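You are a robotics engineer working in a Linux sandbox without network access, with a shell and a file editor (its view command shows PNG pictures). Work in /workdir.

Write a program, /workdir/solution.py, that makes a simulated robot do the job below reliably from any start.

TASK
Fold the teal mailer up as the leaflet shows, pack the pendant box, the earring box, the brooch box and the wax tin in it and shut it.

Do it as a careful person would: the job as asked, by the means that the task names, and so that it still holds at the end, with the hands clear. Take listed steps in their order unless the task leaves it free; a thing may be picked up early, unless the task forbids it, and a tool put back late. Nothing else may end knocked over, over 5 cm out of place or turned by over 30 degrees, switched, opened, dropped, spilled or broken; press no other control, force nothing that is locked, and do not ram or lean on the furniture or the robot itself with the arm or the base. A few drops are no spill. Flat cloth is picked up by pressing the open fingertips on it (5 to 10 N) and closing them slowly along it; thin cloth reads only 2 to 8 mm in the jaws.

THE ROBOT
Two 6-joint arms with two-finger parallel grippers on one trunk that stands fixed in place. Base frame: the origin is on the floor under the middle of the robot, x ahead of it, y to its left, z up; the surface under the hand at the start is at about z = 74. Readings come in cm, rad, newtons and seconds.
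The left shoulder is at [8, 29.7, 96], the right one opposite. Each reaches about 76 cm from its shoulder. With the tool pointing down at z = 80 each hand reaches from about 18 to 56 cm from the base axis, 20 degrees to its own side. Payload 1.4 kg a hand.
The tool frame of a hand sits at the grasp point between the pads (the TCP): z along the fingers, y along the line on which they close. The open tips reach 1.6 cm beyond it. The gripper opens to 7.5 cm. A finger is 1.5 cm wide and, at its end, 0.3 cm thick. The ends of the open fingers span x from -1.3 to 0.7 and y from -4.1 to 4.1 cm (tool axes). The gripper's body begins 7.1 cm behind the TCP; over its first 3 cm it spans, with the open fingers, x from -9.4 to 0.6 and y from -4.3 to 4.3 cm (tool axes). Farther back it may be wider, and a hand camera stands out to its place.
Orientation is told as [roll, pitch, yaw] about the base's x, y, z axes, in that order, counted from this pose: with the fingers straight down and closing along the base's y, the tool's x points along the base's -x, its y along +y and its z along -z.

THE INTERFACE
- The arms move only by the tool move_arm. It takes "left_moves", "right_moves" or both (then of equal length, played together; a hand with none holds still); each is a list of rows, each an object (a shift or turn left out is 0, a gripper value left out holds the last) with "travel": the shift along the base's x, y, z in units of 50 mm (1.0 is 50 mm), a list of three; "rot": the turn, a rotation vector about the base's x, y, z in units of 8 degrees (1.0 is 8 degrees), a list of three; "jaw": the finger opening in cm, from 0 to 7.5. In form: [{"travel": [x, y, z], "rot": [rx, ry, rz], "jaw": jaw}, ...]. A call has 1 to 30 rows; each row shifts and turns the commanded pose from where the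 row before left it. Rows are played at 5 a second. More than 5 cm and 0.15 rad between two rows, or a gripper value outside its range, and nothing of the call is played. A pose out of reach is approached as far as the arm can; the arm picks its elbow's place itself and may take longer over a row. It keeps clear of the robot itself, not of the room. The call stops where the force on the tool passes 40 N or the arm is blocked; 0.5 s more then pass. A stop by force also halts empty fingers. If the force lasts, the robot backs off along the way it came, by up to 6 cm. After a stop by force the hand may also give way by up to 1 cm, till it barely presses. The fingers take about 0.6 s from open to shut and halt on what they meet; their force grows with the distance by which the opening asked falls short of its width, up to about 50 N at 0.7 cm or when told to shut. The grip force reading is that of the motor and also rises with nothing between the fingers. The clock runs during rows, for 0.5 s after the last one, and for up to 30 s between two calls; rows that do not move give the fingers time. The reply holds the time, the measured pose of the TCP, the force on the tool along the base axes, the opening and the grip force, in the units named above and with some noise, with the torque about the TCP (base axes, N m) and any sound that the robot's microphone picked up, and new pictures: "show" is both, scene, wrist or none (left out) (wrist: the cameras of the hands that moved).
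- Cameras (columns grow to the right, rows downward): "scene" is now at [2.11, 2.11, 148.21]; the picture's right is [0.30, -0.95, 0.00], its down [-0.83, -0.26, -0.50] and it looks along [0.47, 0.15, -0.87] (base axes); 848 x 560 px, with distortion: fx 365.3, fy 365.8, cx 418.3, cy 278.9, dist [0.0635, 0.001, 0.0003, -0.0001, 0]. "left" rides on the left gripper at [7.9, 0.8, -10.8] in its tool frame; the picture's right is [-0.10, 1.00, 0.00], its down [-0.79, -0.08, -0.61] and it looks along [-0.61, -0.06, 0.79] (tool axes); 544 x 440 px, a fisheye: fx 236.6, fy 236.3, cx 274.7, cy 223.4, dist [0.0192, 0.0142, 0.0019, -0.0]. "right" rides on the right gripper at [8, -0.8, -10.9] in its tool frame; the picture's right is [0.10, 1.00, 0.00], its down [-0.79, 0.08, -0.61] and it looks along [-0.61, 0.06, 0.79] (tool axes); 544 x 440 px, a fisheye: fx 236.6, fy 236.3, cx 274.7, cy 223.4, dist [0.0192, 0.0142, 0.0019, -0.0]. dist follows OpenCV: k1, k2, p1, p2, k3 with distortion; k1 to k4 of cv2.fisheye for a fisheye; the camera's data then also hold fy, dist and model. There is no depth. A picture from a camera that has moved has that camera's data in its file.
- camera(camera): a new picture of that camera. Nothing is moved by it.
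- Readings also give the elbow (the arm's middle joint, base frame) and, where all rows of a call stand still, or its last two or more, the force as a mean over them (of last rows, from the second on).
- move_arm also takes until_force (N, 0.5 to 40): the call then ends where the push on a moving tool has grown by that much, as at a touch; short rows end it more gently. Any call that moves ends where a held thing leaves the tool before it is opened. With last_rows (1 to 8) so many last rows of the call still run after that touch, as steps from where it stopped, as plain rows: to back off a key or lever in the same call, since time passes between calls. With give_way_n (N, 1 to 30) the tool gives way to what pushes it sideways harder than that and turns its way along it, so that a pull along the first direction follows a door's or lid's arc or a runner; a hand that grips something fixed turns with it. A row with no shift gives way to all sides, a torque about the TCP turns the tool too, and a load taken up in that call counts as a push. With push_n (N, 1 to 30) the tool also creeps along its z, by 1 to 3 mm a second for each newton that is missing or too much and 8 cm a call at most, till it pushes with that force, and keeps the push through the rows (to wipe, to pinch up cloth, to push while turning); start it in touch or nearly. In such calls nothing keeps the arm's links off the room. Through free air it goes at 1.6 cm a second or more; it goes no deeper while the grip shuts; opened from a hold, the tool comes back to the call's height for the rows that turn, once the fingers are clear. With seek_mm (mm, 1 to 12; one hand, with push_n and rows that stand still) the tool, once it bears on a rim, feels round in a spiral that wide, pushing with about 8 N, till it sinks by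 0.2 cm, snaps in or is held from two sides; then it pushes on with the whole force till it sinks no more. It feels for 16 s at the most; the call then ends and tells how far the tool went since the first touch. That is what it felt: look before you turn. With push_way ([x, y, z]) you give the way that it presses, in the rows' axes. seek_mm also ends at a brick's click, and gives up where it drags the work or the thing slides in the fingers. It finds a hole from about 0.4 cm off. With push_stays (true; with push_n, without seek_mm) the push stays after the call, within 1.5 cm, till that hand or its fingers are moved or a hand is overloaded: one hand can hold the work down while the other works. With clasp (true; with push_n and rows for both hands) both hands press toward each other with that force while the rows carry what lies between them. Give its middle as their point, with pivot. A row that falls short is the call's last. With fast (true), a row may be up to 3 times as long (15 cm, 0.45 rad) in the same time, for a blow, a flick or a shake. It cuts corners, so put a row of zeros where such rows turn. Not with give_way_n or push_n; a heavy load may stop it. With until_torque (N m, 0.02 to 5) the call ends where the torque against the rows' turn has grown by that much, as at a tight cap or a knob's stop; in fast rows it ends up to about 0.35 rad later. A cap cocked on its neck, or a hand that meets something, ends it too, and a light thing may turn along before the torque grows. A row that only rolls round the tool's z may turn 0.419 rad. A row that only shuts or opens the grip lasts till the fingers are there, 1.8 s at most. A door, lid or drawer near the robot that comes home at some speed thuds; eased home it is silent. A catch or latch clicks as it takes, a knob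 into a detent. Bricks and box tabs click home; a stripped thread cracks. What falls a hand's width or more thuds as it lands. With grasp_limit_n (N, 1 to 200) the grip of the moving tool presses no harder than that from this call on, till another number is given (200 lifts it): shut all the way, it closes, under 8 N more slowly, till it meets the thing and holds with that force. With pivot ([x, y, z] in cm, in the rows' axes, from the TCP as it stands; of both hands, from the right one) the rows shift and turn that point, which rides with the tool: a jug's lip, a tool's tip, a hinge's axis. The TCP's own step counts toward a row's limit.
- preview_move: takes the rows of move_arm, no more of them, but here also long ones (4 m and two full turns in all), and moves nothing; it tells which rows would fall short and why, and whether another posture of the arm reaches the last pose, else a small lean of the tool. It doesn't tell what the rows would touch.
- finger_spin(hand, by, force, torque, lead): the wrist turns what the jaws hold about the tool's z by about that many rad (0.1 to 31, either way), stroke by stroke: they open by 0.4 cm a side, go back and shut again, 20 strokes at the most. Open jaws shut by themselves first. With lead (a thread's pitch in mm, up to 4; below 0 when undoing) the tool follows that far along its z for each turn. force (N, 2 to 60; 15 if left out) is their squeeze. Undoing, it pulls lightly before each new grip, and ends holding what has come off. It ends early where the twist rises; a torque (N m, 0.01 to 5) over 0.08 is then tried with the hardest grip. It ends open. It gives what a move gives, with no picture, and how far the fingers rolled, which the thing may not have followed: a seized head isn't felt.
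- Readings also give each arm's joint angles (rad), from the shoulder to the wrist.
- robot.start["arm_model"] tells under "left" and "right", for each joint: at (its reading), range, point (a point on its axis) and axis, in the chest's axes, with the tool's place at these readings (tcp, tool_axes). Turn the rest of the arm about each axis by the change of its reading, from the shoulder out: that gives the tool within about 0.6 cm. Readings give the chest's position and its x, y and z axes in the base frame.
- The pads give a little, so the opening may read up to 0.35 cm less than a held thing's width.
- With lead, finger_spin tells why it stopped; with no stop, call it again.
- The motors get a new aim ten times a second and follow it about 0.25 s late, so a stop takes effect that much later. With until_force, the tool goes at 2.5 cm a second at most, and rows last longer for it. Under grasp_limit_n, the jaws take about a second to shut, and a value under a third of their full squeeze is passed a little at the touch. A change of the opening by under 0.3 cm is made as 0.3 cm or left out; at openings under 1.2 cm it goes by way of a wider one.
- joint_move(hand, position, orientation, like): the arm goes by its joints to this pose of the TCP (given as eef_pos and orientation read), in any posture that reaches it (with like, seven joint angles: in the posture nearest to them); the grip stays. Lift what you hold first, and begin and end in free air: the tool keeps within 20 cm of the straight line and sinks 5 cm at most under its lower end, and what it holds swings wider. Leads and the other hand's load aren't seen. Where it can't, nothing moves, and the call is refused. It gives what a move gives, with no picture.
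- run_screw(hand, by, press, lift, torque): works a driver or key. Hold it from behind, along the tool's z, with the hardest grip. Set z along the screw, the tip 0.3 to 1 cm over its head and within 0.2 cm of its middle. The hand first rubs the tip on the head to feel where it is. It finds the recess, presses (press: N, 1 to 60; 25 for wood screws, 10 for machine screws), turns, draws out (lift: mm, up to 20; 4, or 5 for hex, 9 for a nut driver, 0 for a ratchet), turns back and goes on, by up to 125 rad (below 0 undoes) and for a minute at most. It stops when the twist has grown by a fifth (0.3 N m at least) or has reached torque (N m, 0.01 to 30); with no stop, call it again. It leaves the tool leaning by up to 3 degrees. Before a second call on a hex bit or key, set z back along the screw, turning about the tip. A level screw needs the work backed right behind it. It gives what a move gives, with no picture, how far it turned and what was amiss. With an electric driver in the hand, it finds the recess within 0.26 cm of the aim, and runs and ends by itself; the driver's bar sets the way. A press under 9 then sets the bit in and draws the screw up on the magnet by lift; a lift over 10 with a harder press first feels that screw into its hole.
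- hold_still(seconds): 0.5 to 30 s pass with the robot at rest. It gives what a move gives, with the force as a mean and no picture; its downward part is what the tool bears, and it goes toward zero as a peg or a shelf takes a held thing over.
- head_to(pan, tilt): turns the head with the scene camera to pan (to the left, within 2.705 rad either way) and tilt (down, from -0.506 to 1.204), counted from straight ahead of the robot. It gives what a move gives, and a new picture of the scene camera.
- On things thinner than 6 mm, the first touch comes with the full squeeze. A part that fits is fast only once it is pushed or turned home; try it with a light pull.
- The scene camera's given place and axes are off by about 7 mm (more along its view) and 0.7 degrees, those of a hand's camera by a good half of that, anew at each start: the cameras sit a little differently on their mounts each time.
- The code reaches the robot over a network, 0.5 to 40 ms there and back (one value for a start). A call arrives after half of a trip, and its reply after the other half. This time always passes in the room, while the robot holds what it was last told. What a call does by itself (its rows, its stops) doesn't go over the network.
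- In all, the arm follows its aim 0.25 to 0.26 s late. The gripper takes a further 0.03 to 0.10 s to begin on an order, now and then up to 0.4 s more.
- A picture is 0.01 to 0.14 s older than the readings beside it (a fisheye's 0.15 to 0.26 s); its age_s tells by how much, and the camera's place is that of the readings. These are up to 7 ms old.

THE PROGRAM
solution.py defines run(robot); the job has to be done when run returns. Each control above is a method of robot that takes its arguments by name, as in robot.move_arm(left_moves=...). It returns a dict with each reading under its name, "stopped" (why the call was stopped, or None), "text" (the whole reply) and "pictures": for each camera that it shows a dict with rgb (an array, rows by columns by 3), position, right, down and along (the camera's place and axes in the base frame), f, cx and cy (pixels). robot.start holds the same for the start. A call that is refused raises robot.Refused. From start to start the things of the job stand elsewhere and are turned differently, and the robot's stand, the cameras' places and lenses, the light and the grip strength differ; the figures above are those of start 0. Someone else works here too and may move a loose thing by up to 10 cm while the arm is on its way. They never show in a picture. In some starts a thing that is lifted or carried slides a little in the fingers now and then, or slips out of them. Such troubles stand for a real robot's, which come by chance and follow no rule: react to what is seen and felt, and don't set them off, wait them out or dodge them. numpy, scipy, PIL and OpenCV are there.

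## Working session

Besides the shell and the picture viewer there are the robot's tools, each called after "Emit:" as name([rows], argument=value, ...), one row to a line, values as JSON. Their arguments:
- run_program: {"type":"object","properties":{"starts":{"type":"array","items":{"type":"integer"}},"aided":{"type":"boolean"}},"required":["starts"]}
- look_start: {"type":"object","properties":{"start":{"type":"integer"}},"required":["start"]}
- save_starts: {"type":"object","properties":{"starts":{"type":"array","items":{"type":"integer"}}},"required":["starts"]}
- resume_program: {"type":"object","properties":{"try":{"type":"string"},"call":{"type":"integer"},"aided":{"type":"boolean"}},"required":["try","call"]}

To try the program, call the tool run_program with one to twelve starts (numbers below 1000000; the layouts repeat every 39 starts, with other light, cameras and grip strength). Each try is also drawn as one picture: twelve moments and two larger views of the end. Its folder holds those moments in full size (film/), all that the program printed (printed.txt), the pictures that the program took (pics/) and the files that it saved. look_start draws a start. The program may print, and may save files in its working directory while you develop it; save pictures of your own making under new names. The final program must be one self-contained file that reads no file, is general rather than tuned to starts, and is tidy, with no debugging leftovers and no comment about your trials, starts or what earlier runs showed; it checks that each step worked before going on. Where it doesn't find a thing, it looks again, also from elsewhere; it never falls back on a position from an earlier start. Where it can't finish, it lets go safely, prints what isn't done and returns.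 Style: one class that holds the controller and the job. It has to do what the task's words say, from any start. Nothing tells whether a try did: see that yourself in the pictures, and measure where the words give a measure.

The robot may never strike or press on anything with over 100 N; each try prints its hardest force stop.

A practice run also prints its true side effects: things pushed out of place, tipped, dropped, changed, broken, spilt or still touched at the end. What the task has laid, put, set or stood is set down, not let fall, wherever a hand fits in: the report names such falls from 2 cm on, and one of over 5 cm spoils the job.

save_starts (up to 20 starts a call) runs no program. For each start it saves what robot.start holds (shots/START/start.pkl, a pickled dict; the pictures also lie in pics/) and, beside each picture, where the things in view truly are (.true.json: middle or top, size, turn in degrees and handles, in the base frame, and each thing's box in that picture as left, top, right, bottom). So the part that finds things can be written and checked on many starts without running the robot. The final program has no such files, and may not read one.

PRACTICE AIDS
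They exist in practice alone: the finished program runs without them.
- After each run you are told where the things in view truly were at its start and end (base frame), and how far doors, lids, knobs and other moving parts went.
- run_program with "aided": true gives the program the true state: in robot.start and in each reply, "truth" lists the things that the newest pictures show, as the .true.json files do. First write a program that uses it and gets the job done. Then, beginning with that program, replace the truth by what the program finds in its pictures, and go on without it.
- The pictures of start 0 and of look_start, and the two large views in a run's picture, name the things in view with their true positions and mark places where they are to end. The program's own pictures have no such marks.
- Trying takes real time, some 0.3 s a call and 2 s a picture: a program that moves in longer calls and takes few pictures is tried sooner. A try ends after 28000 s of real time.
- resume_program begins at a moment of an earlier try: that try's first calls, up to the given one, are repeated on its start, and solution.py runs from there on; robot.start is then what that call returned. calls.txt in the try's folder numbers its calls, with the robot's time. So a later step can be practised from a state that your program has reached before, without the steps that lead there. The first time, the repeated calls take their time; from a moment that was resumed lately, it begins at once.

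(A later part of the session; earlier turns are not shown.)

View /tmp/m0.png

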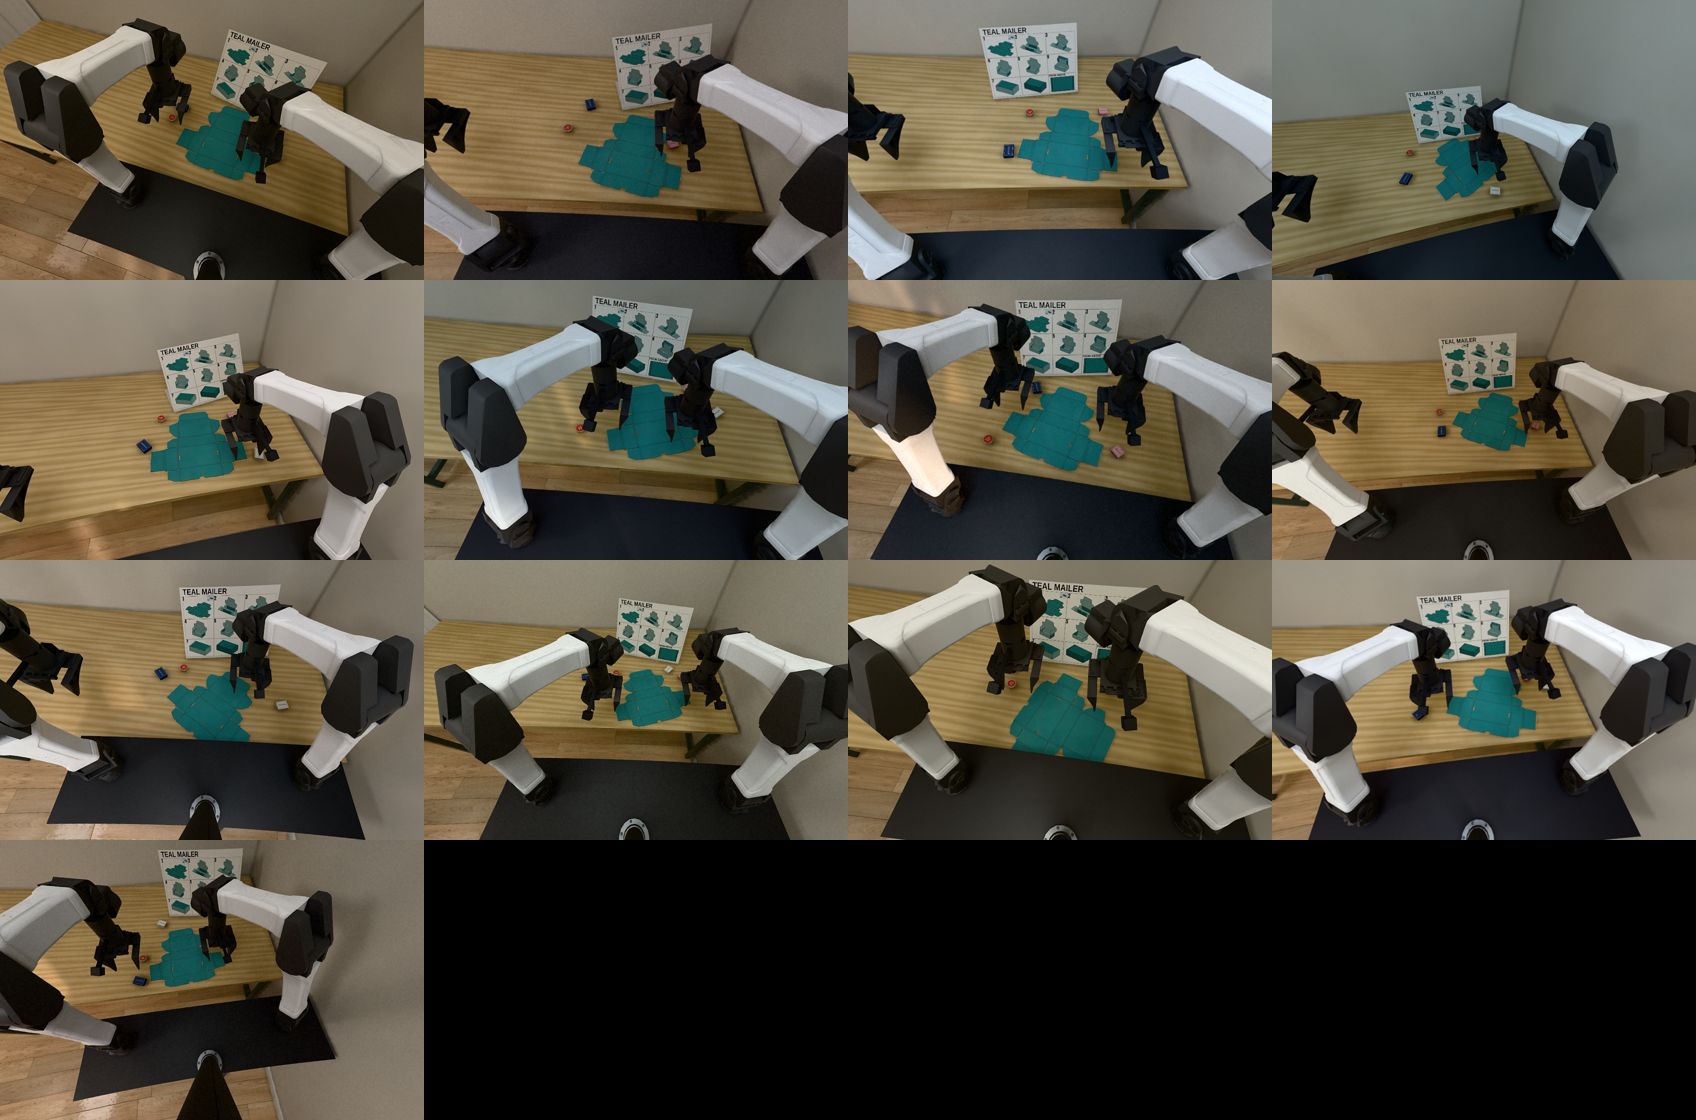

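```bash
cd /workdir && python3 -c "
from PIL import Image
W=Image.new('RGB',(848*2,560*2))
for i,s in enumerate([10,29,34,38]):
    W.paste(Image.open(f'/workdir/shots/{s}/pics/000_scene.png'),((i%2)*848,(i//2)*560))
W.save('/tmp/a.png')
import json
for s in range(39):
    T={}
    for c in ['scene','left','right']:
        d=json.load(open(f'shots/{s}/pics/000_{c}.true.json'))
        for x in d['things']: T[x['name']]=x
    print(s,T['teal mailer']['yaw'],T['teal mailer inside'],T.get('teal mailer front wall',{}).get('axis'),len(T))
    if s in (2,):
        for n,x in T.items(): print('   ',x)
"
```

```text
0 -95.0 {'name': 'teal mailer inside', 'top': [37.2, 8.3, 74.3], 'size': [13.2, 7.6], 'yaw': -95.0} [0.08, 1.0, 0.0] 16
1 -102.0 {'name': 'teal mailer inside', 'top': [38.0, 3.2, 74.3], 'size': [13.2, 7.6], 'yaw': -102.0} [0.21, 0.98, 0.0] 16
2 -100.0 {'name': 'teal mailer inside', 'top': [47.4, -5.0, 74.3], 'size': [13.2, 7.6], 'yaw': -100.0} [0.17, 0.99, 0.0] 16
    {'name': 'teal mailer', 'centre': [47.1, -5.0, 74.1], 'size': [17.6, 10.3, 0.3], 'yaw': -100.0, 'tilt': 0, 'foot_top_z': [74.0, 74.3], 'box': [287, 186, 386, 242]}
    {'name': 'pendant box', 'centre': [48.3, 19.0, 74.9], 'size': [5.6, 4.0, 1.8], 'yaw': 3.0, 'tilt': 0, 'foot_top_z': [74.0, 75.8], 'box': [418, 224, 444, 249]}
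    {'name': 'teal mailer inside', 'top': [47.4, -5.0, 74.3], 'size': [13.2, 7.6], 'yaw': -100.0}
    {'name': 'earring box', 'centre': [69.6, -22.3, 74.9], 'size': [4.0, 3.6, 1.8], 'yaw': 92.0, 'tilt': 0, 'foot_top_z': [74.0, 75.8], 'box': [238, 279, 255, 294]}
    {'name': 'brooch box', 'centre': [64.7, -31.8, 74.9], 'size': [4.8, 3.6, 1.8], 'yaw': 67.0, 'tilt': 0, 'foot_top_z': [74.0, 75.8], 'box': [209, 263, 222, 281]}
    {'name': 'wax tin', 'centre': [69.1, 11.8, 74.8], 'size': [3.8, 3.8, 1.7], 'yaw': -89.0, 'tilt': 0, 'foot_top_z': [74.0, 75.7]}
    {'name': 'teal mailer right front ear', 'centre': [37.7, -14.3, 74.1], 'handles': [[37.8, -16.0, 74.1]], 'moves': 'turns', 'axis': [-0.99, 0.17, 0.0], 'pivot': [37.9, -12.0, 74.1], 'now': -0.0, 'shut_open': [90.0, 0.0], 'box': [281, 159, 315, 187]}
    {'name': 'teal mailer right inner wall', 'centre': [44.2, -22.1, 74.1], 'handles': [[43.9, -23.9, 74.1]], 'moves': 'turns', 'axis': [-0.99, 0.17, 0.0], 'pivot': [44.6, -19.6, 74.1], 'now': -0.0, 'shut_open': [90.0, 0.0], 'box': [234, 174, 271, 222]}
    {'name': 'teal mailer right wall top', 'centre': [44.6, -19.2, 74.1], 'moves': 'turns', 'axis': [-0.99, 0.17, 0.0], 'pivot': [44.7, -18.9, 74.1], 'now': -0.0, 'shut_open': [90.0, 0.0], 'box': [259, 180, 275, 223]}
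    {'name': 'teal mailer right outer wall', 'centre': [45.1, -16.3, 74.1], 'moves': 'turns', 'axis': [-0.99, 0.17, 0.0], 'pivot': [45.6, -13.7, 74.1], 'now': -0.0, 'shut_open': [90.0, 0.0], 'box': [261, 179, 304, 231]}
    {'name': 'teal mailer front wall', 'centre': [39.4, -3.7, 74.1], 'moves': 'turns', 'axis': [0.17, 0.99, 0.0], 'pivot': [42.0, -4.1, 74.1], 'now': 0.0, 'shut_open': [90.0, 0.0], 'box': [305, 161, 397, 211]}
    {'name': 'teal mailer right back ear', 'centre': [52.8, -16.8, 74.1], 'handles': [[52.2, -18.4, 74.1]], 'moves': 'turns', 'axis': [-0.99, 0.17, 0.0], 'pivot': [53.4, -14.6, 74.1], 'now': 0.0, 'shut_open': [90.0, 0.0], 'box': [262, 227, 288, 248]}
    {'name': 'teal mailer left front ear', 'centre': [41.3, 6.9, 74.1], 'handles': [[42.0, 8.5, 74.1]], 'moves': 'turns', 'axis': [0.99, -0.17, 0.0], 'pivot': [40.7, 4.7, 74.1], 'now': -0.0, 'shut_open': [90.0, 0.0], 'box': [385, 189, 411, 215]}
    {'name': 'teal mailer back wall', 'centre': [54.8, -6.3, 74.1], 'moves': 'turns', 'axis': [-0.17, -0.99, 0.0], 'pivot': [52.1, -5.8, 74.1], 'now': -0.0, 'shut_open': [90.0, 0.0], 'box': [281, 231, 338, 262]}
    {'name': 'teal mailer left outer wall', 'centre': [49.0, 6.4, 74.1], 'moves': 'turns', 'axis': [0.99, -0.17, 0.0], 'pivot': [48.5, 3.7, 74.1], 'now': -0.0, 'shut_open': [90.0, 0.0], 'box': [372, 210, 406, 248]}
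    {'name': 'teal mailer right lid wing', 'centre': [60.8, -17.0, 74.1], 'handles': [[61.5, -18.9, 74.1]], 'moves': 'turns', 'axis': [-0.99, 0.17, 0.0], 'pivot': [60.8, -15.1, 74.1], 'now': 0.0, 'shut_open': [90.0, 0.0], 'box': [259, 249, 285, 276]}
3 -59.0 {'name': 'teal mailer inside', 'top': [46.4, -6.8, 74.3], 'size': [13.2, 7.6], 'yaw': -59.0} [-0.52, 0.85, 0.0] 16
4 -91.0 {'name': 'teal mailer inside', 'top': [49.8, -5.5, 74.3], 'size': [13.2, 7.6], 'yaw': -91.0} [0.02, 1.0, 0.0] 16
5 -74.0 {'name': 'teal mailer inside', 'top': [44.8, -5.0, 74.3], 'size': [13.2, 7.6], 'yaw': -74.0} [-0.27, 0.96, 0.0] 16
6 -104.0 {'name': 'teal mailer inside', 'top': [35.3, 6.5, 74.3], 'size': [13.2, 7.6], 'yaw': -104.0} None 16
7 -113.0 {'name': 'teal mailer inside', 'top': [46.1, -8.1, 74.3], 'size': [13.2, 7.6], 'yaw': -113.0} [0.39, 0.92, 0.0] 16
8 -126.0 {'name': 'teal mailer inside', 'top': [30.1, 0.9, 74.3], 'size': [13.2, 7.6], 'yaw': -126.0} [0.59, 0.81, 0.0] 16
9 -73.0 {'name': 'teal mailer inside', 'top': [47.5, -8.2, 74.3], 'size': [13.2, 7.6], 'yaw': -73.0} [-0.29, 0.96, 0.0] 16
10 158.0 {'name': 'teal mailer inside', 'top': [33.4, 9.5, 74.3], 'size': [13.2, 7.6], 'yaw': 158.0} [0.93, -0.37, 0.0] 16
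11 -108.0 {'name': 'teal mailer inside', 'top': [38.8, -10.9, 74.3], 'size': [13.2, 7.6], 'yaw': -108.0} [0.31, 0.95, 0.0] 16
12 -84.0 {'name': 'teal mailer inside', 'top': [42.3, 5.9, 74.3], 'size': [13.2, 7.6], 'yaw': -84.0} [-0.1, 0.99, 0.0] 16
13 -92.0 {'name': 'teal mailer inside', 'top': [41.9, -19.7, 74.3], 'size': [13.2, 7.6], 'yaw': -92.0} [0.03, 1.0, 0.0] 16
14 -80.0 {'name': 'teal mailer inside', 'top': [35.2, 2.6, 74.3], 'size': [13.2, 7.6], 'yaw': -80.0} None 16
15 -82.0 {'name': 'teal mailer inside', 'top': [31.2, -1.9, 74.3], 'size': [13.2, 7.6], 'yaw': -82.0} None 16
16 -102.0 {'name': 'teal mailer inside', 'top': [39.9, -14.8, 74.3], 'size': [13.2, 7.6], 'yaw': -102.0} [0.2, 0.98, 0.0] 16
17 -119.0 {'name': 'teal mailer inside', 'top': [29.2, 10.9, 74.3], 'size': [13.2, 7.6], 'yaw': -119.0} None 16
18 -78.0 {'name': 'teal mailer inside', 'top': [44.7, -2.9, 74.3], 'size': [13.2, 7.6], 'yaw': -78.0} [-0.2, 0.98, 0.0] 16
19 -65.0 {'name': 'teal mailer inside', 'top': [46.6, 3.4, 74.3], 'size': [13.2, 7.6], 'yaw': -65.0} [-0.42, 0.91, 0.0] 16
20 -100.0 {'name': 'teal mailer inside', 'top': [37.5, -6.5, 74.3], 'size': [13.2, 7.6], 'yaw': -100.0} [0.17, 0.98, 0.0] 16
21 -126.0 {'name': 'teal mailer inside', 'top': [45.5, 6.7, 74.3], 'size': [13.2, 7.6], 'yaw': -126.0} [0.59, 0.81, 0.0] 16
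22 -119.0 {'name': 'teal mailer inside', 'top': [30.4, -8.4, 74.3], 'size': [13.2, 7.6], 'yaw': -119.0} [0.48, 0.88, 0.0] 16
23 -63.0 {'name': 'teal mailer inside', 'top': [34.6, -7.8, 74.3], 'size': [13.2, 7.6], 'yaw': -63.0} [-0.45, 0.89, 0.0] 16
24 -96.0 {'name': 'teal mailer inside', 'top': [35.5, 5.4, 74.3], 'size': [13.2, 7.6], 'yaw': -96.0} [0.11, 0.99, 0.0] 16
25 -120.0 {'name': 'teal mailer inside', 'top': [48.9, -7.7, 74.3], 'size': [13.2, 7.6], 'yaw': -120.0} [0.5, 0.87, 0.0] 16
26 -104.0 {'name': 'teal mailer inside', 'top': [40.9, 7.8, 74.3], 'size': [13.2, 7.6], 'yaw': -104.0} [0.25, 0.97, 0.0] 16
27 -91.0 {'name': 'teal mailer inside', 'top': [36.1, 1.5, 74.3], 'size': [13.2, 7.6], 'yaw': -91.0} [0.02, 1.0, 0.0] 16
28 -92.0 {'name': 'teal mailer inside', 'top': [26.4, 4.6, 74.3], 'size': [13.2, 7.6], 'yaw': -92.0} [0.03, 1.0, 0.0] 16
29 153.0 {'name': 'teal mailer inside', 'top': [47.5, -4.2, 74.3], 'size': [13.2, 7.6], 'yaw': 153.0} None 16
30 -57.0 {'name': 'teal mailer inside', 'top': [44.7, -7.3, 74.3], 'size': [13.2, 7.6], 'yaw': -57.0} [-0.54, 0.84, 0.0] 16
31 -93.0 {'name': 'teal mailer inside', 'top': [39.1, 1.6, 74.3], 'size': [13.2, 7.6], 'yaw': -93.0} [0.05, 1.0, 0.0] 16
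32 -117.0 {'name': 'teal mailer inside', 'top': [35.6, 8.6, 74.3], 'size': [13.2, 7.6], 'yaw': -117.0} None 16
33 -84.0 {'name': 'teal mailer inside', 'top': [42.5, 2.7, 74.3], 'size': [13.2, 7.6], 'yaw': -84.0} [-0.1, 1.0, 0.0] 16
34 46.0 {'name': 'teal mailer inside', 'top': [50.7, -18.7, 74.3], 'size': [13.2, 7.6], 'yaw': 46.0} [-0.69, -0.72, 0.0] 16
35 -108.0 {'name': 'teal mailer inside', 'top': [35.5, 3.6, 74.3], 'size': [13.2, 7.6], 'yaw': -108.0} [0.31, 0.95, 0.0] 16
36 -80.0 {'name': 'teal mailer inside', 'top': [40.0, 10.6, 74.3], 'size': [13.2, 7.6], 'yaw': -80.0} [-0.18, 0.98, 0.0] 16
37 -86.0 {'name': 'teal mailer inside', 'top': [45.6, -6.9, 74.3], 'size': [13.2, 7.6], 'yaw': -86.0} [-0.06, 1.0, 0.0] 16
38 12.0 {'name': 'teal mailer inside', 'top': [44.1, -2.3, 74.3], 'size': [13.2, 7.6], 'yaw': 12.0} [-0.98, -0.21, 0.0] 16
```

View /tmp/a.png

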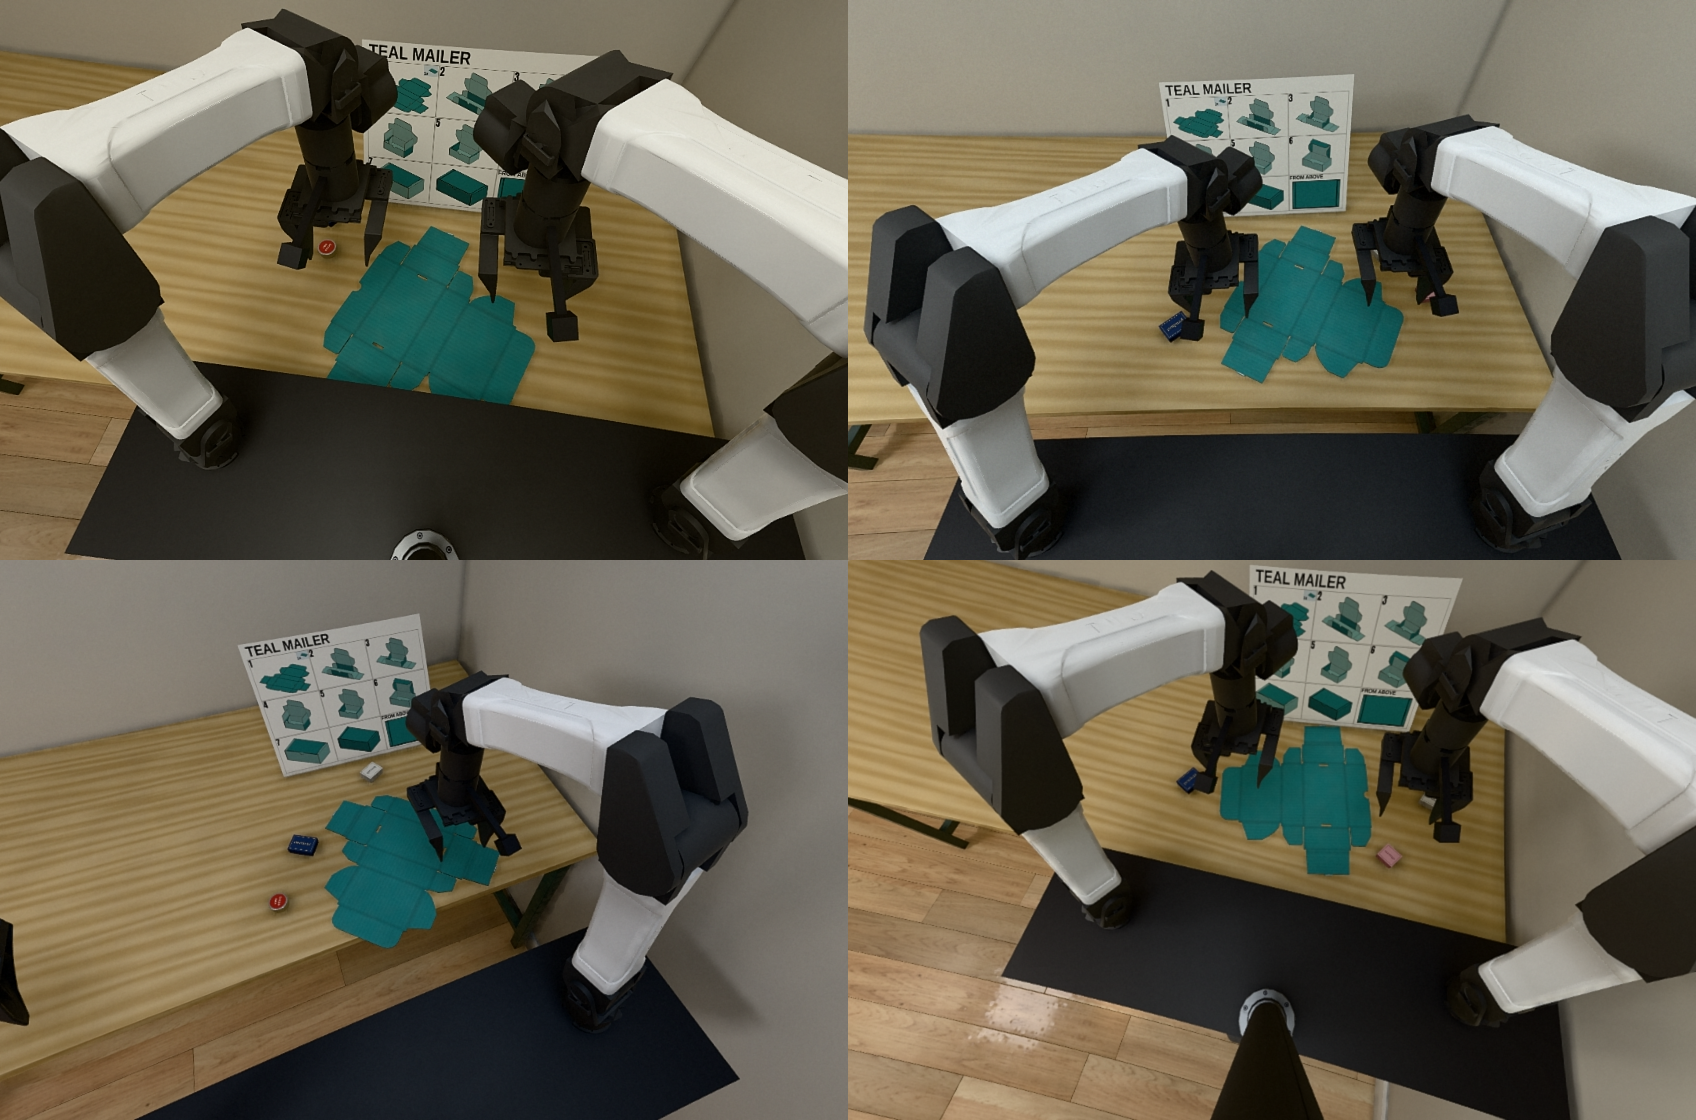

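```bash
cd /workdir && cat > solution.py <<'EOF'
import numpy as np, pickle, time
def run(robot):
    print(dir(robot))
    s=robot.start
    print([ (t['name']) for t in s.get('truth',[])])
    # both arms aside
    r=robot.move_arm(left_moves=[{"travel":[0,0.5,0.1]}]*8, right_moves=[{"travel":[0,-0.5,0.1]}]*8, show='both')
    print(r['text'])
    print(r.keys())
    r=robot.head_to(pan=0.0,tilt=0.7)
    print(r['text'])
    r=robot.head_to(pan=0.0,tilt=1.1)
    # right hand toward leaflet
    for pos,ori in [([45,0,95],[0,-0.5,0]),([52,0,92],[0,-0.8,0]),([58,0,90],[0,-0.9,0]),([58,0,90],[0,-1.3,0]),([62,0,88],[0,-1.5,0])]:
        try:
            r=robot.joint_move(hand='right',position=pos,orientation=ori)
            print(r['text'])
            r=robot.camera(camera='right')
            print(r['text'], r.keys())
        except robot.Refused as e:
            print('refused',e)
EOF
```

```text
(no output)
```

Emit:
run_program(starts=[0], aided=true)

```text
start 0: the program ran to its end; ended at 10 s after 13 calls; force stops 0; side effects: none; picture: runs/003_start0/film.png
truly, at the start (base frame, cm): teal mailer middle [36.8, 8.3, 74.1], turned -95.0 degrees; pendant box middle [53.7, 33.1, 74.9], turned 94.0 degrees; teal mailer inside top [37.2, 8.3, 74.3], turned -95.0 degrees; earring box middle [40.8, -16.0, 74.9], turned -132.0 degrees; brooch box middle [50.2, -15.8, 74.9], turned 177.0 degrees; wax tin middle [46.0, 35.4, 74.8], turned 90.0 degrees; teal mailer right front ear middle [28.3, -1.8, 74.1], turned to -0.0 degrees (shut 90.0, open 0.0); teal mailer right wall top middle [35.7, -6.1, 74.1], turned to -0.0 degrees (shut 90.0, open 0.0); teal mailer right outer wall middle [35.9, -3.2, 74.1], turned to -0.0 degrees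 (shut 90.0, open 0.0); teal mailer right inner wall middle [35.4, -9.0, 74.1], turned to -0.0 degrees (shut 90.0, open 0.0); teal mailer front wall middle [29.1, 8.9, 74.1], turned to 0.0 degrees (shut 90.0, open 0.0); teal mailer left front ear middle [30.1, 19.6, 74.1], turned to -0.0 degrees (shut 90.0, open 0.0); teal mailer right back ear middle [43.6, -3.0, 74.1], turned to 0.0 degrees (shut 90.0, open 0.0); teal mailer left inner wall middle [38.2, 25.6, 74.1], turned to -0.0 degrees (shut 90.0, open 0.0); teal mailer left wall top middle [38.0, 22.7, 74.1], turned to -0.0 degrees (shut 90.0, open 0.0); teal mailer left outer wall middle [37.8, 19.8, 74.1], turned to -0.0 degrees (shut 90.0, open 0.0)
truly, at the end (base frame, cm): teal mailer middle [36.8, 8.3, 74.1], turned -95.0 degrees; pendant box middle [53.7, 33.1, 74.9], turned 94.0 degrees; teal mailer inside top [37.2, 8.3, 74.3], turned -95.0 degrees; earring box middle [40.8, -16.0, 74.9], turned -132.0 degrees; brooch box middle [50.2, -15.8, 74.9], turned 177.0 degrees; wax tin middle [46.0, 35.4, 74.8], turned 90.0 degrees; mailer leaflet middle [71.7, -0.3, 87.3], turned -104.0 degrees; teal mailer tuck flap middle [59.5, 6.5, 74.1], turned to -0.0 degrees (shut 90.0, open 0.0); teal mailer right lid wing middle [51.5, -2.5, 74.1], turned to 0.0 degrees (shut 90.0, open 0.0); teal mailer lid middle [52.2, 7.0, 74.1], turned to -0.0 degrees (shut 90.0, open 0.0); teal mailer right back ear middle [43.6, -3.0, 74.1], turned to 0.0 degrees (shut 90.0, open 0.0); teal mailer back wall middle [44.6, 7.7, 74.1], turned to -0.0 degrees (shut 90.0, open 0.0); teal mailer left lid wing middle [53.1, 16.6, 74.1], turned to 0.0 degrees (shut 90.0, open 0.0); teal mailer left back ear middle [45.3, 18.4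, 74.1], turned to 0.0 degrees (shut 90.0, open 0.0); teal mailer right outer wall middle [35.9, -3.2, 74.1], turned to -0.0 degrees (shut 90.0, open 0.0); teal mailer right wall top middle [35.7, -6.1, 74.1], turned to -0.0 degrees (shut 90.0, open 0.0)
truly, parts that move: teal mailer right front ear turns from 90 (shut) to 0 (open) degrees: -0 at the start, -0 to -0 on the way, -0 at the end; teal mailer right wall top turns from 90 (shut) to 0 (open) degrees: -0 at the start, -0 to -0 on the way, -0 at the end; teal mailer right outer wall turns from 90 (shut) to 0 (open) degrees: -0 at the start, -0 to -0 on the way, -0 at the end; teal mailer right inner wall turns from 90 (shut) to 0 (open) degrees: -0 at the start, -0 to -0 on the way, -0 at the end; teal mailer front wall turns from 90 (shut) to 0 (open) degrees: 0 at the start, 0 to 0 on the way, 0 at the end; teal mailer left front ear turns from 90 (shut) to 0 (open) degrees: -0 at the start, -0 to -0 on the way, -0 at the end; teal mailer right back ear turns from 90 (shut) to 0 (open) degrees: 0 at the start, 0 to 0 on the way, 0 at the end; teal mailer left inner wall turns from 90 (shut) to 0 (open) degrees: -0 at the start, -0 to -0 on the way, -0 at the end
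1.0, 0.0], [0.0, 0.0, 1.0]]
head pan, tilt: [0.0, 1.098]
taken dict_keys(['stopped', 'text', 'taken', 'truth', 'pictures'])
t: 7.7
left_eef_pos: [30.38, 42.89, 102.98]
left_orientation: [0.002, 0.002, 0.0]
left_force: [-1.9, -0.5, -0.6]
left_wrist_torque: [0.04, 0.0, 0.02]
left_finger_gap: 7.51
left_gripper_force: 0.2
left_joint angles: [-0.421, 0.183, 0.0, 1.424, 1.534, 1.573, -0.419]
left_elbow: [12.2, 32.8, 121.98]
right_eef_pos: [57.92, -0.02, 90.05]
right_orientation: [0.003, -0.893, -0.004]
right_force: [0.7, 1.6, 0.1]
right_wrist_torque: [-0.04, 0.05, -0.03]
right_finger_gap: 7.51
right_gripper_force: 0.1
right_joint angles: [0.623, 0.822, 0.0, 1.182, 0.347, 2.042, 0.426]
right_elbow: [23.28, -17.49, 114.0]
chest position: [0.01, 0.01, 95.99]
chest axes: [[1.0, 0.0, 0.0], [0.0, 1.0, 0.0], [0.0, 0.0, 1.0]]
head pan, tilt: [0.0, 1.098]
taken dict_keys(['stopped', 'text', 'taken', 'truth', 'pictures'])
t: 8.7
left_eef_pos: [30.38, 42.88, 102.98]
left_orientation: [0.002, 0.0, 0.0]
left_force: [-1.4, -1.3, 0.0]
left_wrist_torque: [0.04, 0.0, 0.0]
left_finger_gap: 7.51
left_gripper_force: 0.1
left_joint angles: [-0.421, 0.183, 0.0, 1.424, 1.534, 1.573, -0.421]
left_elbow: [12.2, 32.8, 121.98]
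right_eef_pos: [58.03, 0.12, 89.87]
right_orientation: [0.006, -1.294, 0.0]
right_force: [0.7, 0.7, -0.1]
right_wrist_torque: [0.02, 0.1, 0.04]
right_finger_gap: 7.51
right_gripper_force: 0.1
right_joint angles: [0.679, 0.75, 0.0, 1.656, -0.487, 2.213, 0.216]
right_elbow: [21.59, -17.49, 115.31]
chest position: [0.01, 0.01, 95.99]
chest axes: [[1.0, 0.0, 0.0], [0.0, 1.0, 0.0], [0.0, 0.0, 1.0]]
head pan, tilt: [0.0, 1.098]
taken dict_keys(['stopped', 'text', 'taken', 'truth', 'pictures'])
t: 9.6
left_eef_pos: [30.38, 42.89, 102.98]
left_orientation: [0.002, 0.0, 0.0]
left_force: [-0.3, -0.1, -1.4]
left_wrist_torque: [0.02, 0.0, 0.0]
left_finger_gap: 7.51
left_gripper_force: 0.2
left_joint angles: [-0.421, 0.183, 0.0, 1.424, 1.534, 1.573, -0.421]
left_elbow: [12.2, 32.8, 121.98]
right_eef_pos: [62.0, -0.03, 88.08]
right_orientation: [0.061, -1.501, -0.058]
right_force: [-1.8, -0.6, 1.6]
right_wrist_torque: [-0.05, 0.03, 0.0]
right_finger_gap: 7.51
right_gripper_force: 0.0
right_joint angles: [0.646, 0.958, 0.0, 1.585, -0.887, 2.211, 0.056]
right_elbow: [24.91, -15.79, 111.2]
chest position: [0.01, 0.01, 95.99]
chest axes: [[1.0, 0.0, 0.0], [0.0, 1.0, 0.0], [0.0, 0.0, 1.0]]
head pan, tilt: [0.0, 1.098]
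taken dict_keys(['stopped', 'text', 'taken', 'truth', 'pictures'])
```

```bash
cd /workdir && ls runs/003_start0 runs/003_start0/pics runs/003_start0/film; cat runs/003_start0/calls.txt; head -30 runs/003_start0/printed.txt
```

```text
runs/003_start0:
calls.txt
film
film.png
pics
printed.txt
solution.py

runs/003_start0/film:
00_0s.png
01_0s.png
02_2s.png
03_2s.png
04_2s.png
05_3s.png
06_3s.png
07_5s.png
08_5s.png
09_5s.png
10_10s.png
11_10s.png

runs/003_start0/pics:
000_left.json
000_left.png
000_right.json
000_right.png
000_scene.json
000_scene.png
001_left.json
001_left.png
001_right.json
001_right.png
001_scene.json
001_scene.png
002_scene.json
002_scene.png
003_scene.json
003_scene.png
005_right.json
005_right.png
007_right.json
007_right.png
009_right.json
009_right.png
011_right.json
011_right.png
013_right.json
013_right.png
1 2.1 s move_arm
2 3.4 s head_to
3 4.7 s head_to
4 5.9 s joint_move
5 6.0 s camera
6 6.9 s joint_move
7 6.9 s camera
8 7.7 s joint_move
9 7.7 s camera
10 8.7 s joint_move
11 8.7 s camera
12 9.6 s joint_move
13 9.6 s camera
['Refused', '__class__', '__delattr__', '__dict__', '__dir__', '__doc__', '__eq__', '__firstlineno__', '__format__', '__ge__', '__getattr__', '__getattribute__', '__getstate__', '__gt__', '__hash__', '__init__', '__init_subclass__', '__le__', '__lt__', '__module__', '__ne__', '__new__', '__reduce__', '__reduce_ex__', '__repr__', '__setattr__', '__sizeof__', '__static_attributes__', '__str__', '__subclasshook__', '__weakref__', '_answer', '_n', 'start']
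['teal mailer', 'pendant box', 'teal mailer inside', 'earring box', 'brooch box', 'wax tin', 'teal mailer right front ear', 'teal mailer right wall top', 'teal mailer right outer wall', 'teal mailer right inner wall', 'teal mailer front wall', 'teal mailer left front ear', 'teal mailer right back ear', 'teal mailer left inner wall', 'teal mailer left wall top', 'teal mailer left outer wall']
t: 2.1
left_eef_pos: [30.38, 42.91, 102.98]
left_orientation: [0.002, 0.0, 0.0]
left_force: [-0.7, 0.3, -0.2]
left_wrist_torque: [0.03, 0.03, 0.04]
left_finger_gap: 7.51
left_gripper_force: 0.1
left_joint angles: [-0.421, 0.183, 0.0, 1.426, 1.532, 1.573, -0.421]
left_elbow: [12.2, 32.8, 121.98]
left hand out of reach, approached as far as the arm can: row 8 (row 8: joint 4 at its end (1 is at the shoulder); short by 2.5 cm and 0.0 rad)
right_eef_pos: [27.0, -25.07, 99.05]
right_orientation: [-0.004, -0.002, 0.0]
right_force: [1.9, -0.3, 0.2]
right_wrist_torque: [-0.04, 0.0, 0.02]
right_finger_gap: 7.51
right_gripper_force: 0.0
right_joint angles: [0.194, -0.052, 0.0, 1.834, 1.358, 1.574, 0.194]
right_elbow: [6.59, -29.89, 122.39]
left joints allow a turn about the tool's z of: [1.571, -2.618]
right joints allow a turn about the tool's z of: [1.92, -2.443]
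chest position: [0.01, 0.01, 95.99]
chest axes: [[1.0, 0.0, 0.0], [0.0, 1.0, 0.0], [0.0, 0.0, 1.0]]
head pan, tilt: [0.304, 1.052]
dict_keys(['stopped', 'text', 't', 'left_eef_pos', 'left_orientation', 'left_force', 'left_wrist_torque', 'left_finger_gap', 'left_gripper_force', 'left_joint angles', 'left_elbow', 'left hand out of reach, approached as far as the arm can', 'right_eef_pos', 'right_orientation', 'right_force', 'right_wrist_torque', 'right_finger_gap', 'right_gripper_force', 'right_joint angles', 'right_elbow', "left joints allow a turn about the tool's z of", "right joints allow a turn about the tool's z of", 'chest position', 'chest axes', 'head pan, tilt', 'truth', 'pictures'])
t: 3.4
left_eef_pos: [30.38, 42.9, 102.98]
left_orientation: [0.002, 0.0, 0.0]
left_force: [0.6, -0.7, -0.2]
```

View /workdir/runs/003_start0/film.png

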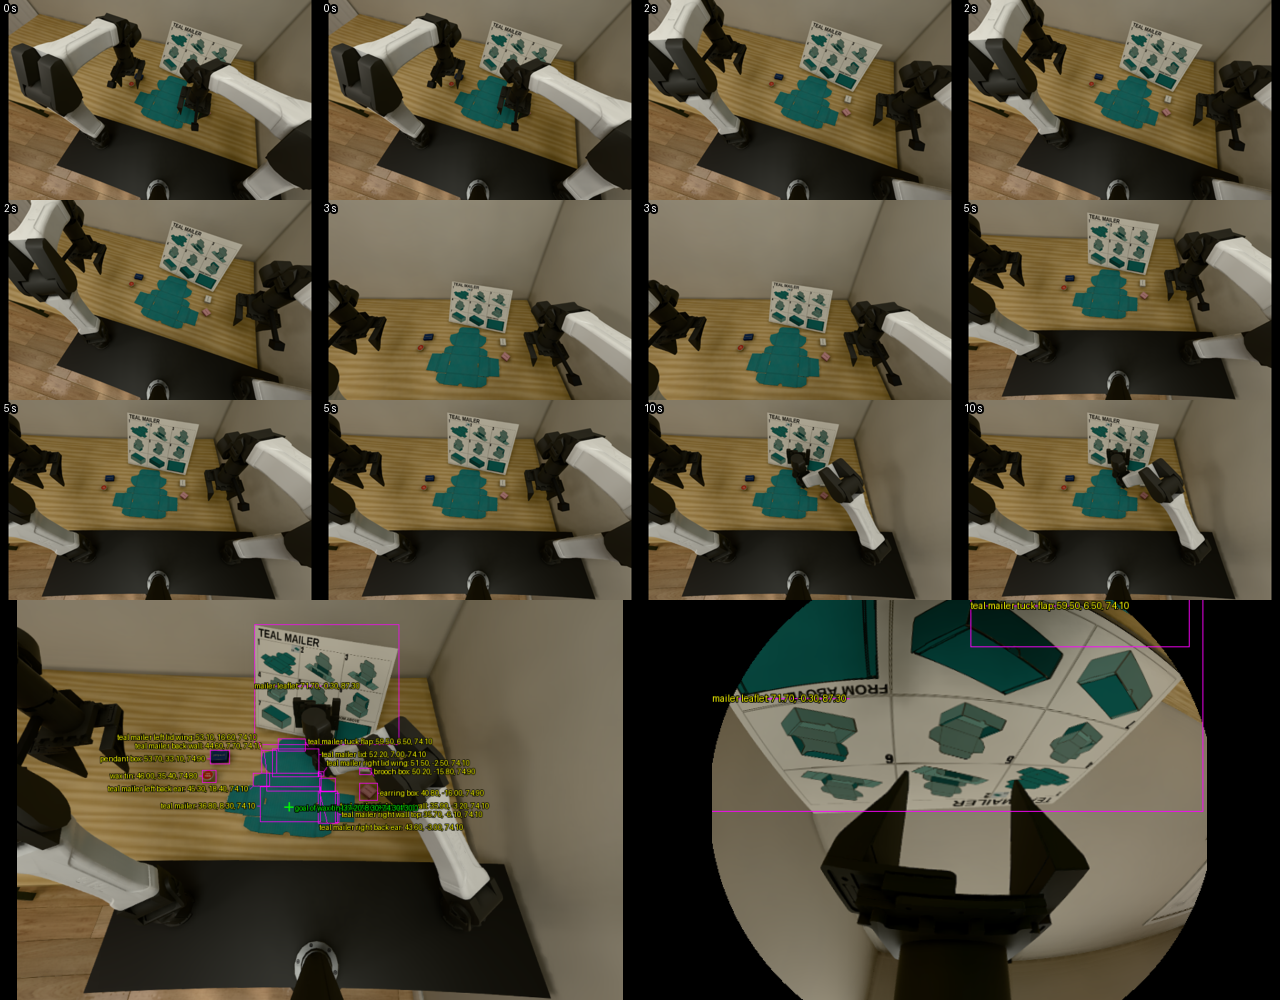

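```bash
cd /workdir && python3 -c "
from PIL import Image
W=Image.new('RGB',(1632,1320))
for i,n in enumerate(['007','009','011','013']):
    W.paste(Image.open(f'runs/003_start0/pics/{n}_right.png').rotate(180).resize((816,660),Image.LANCZOS),((i%2)*816,(i//2)*660))
W.save('/tmp/a.png')
Image.open('runs/003_start0/pics/003_scene.png').crop((300,20,580,340)).resize((1120,1280),Image.LANCZOS).save('/tmp/b.png')
"
```

```text
(no output)
```

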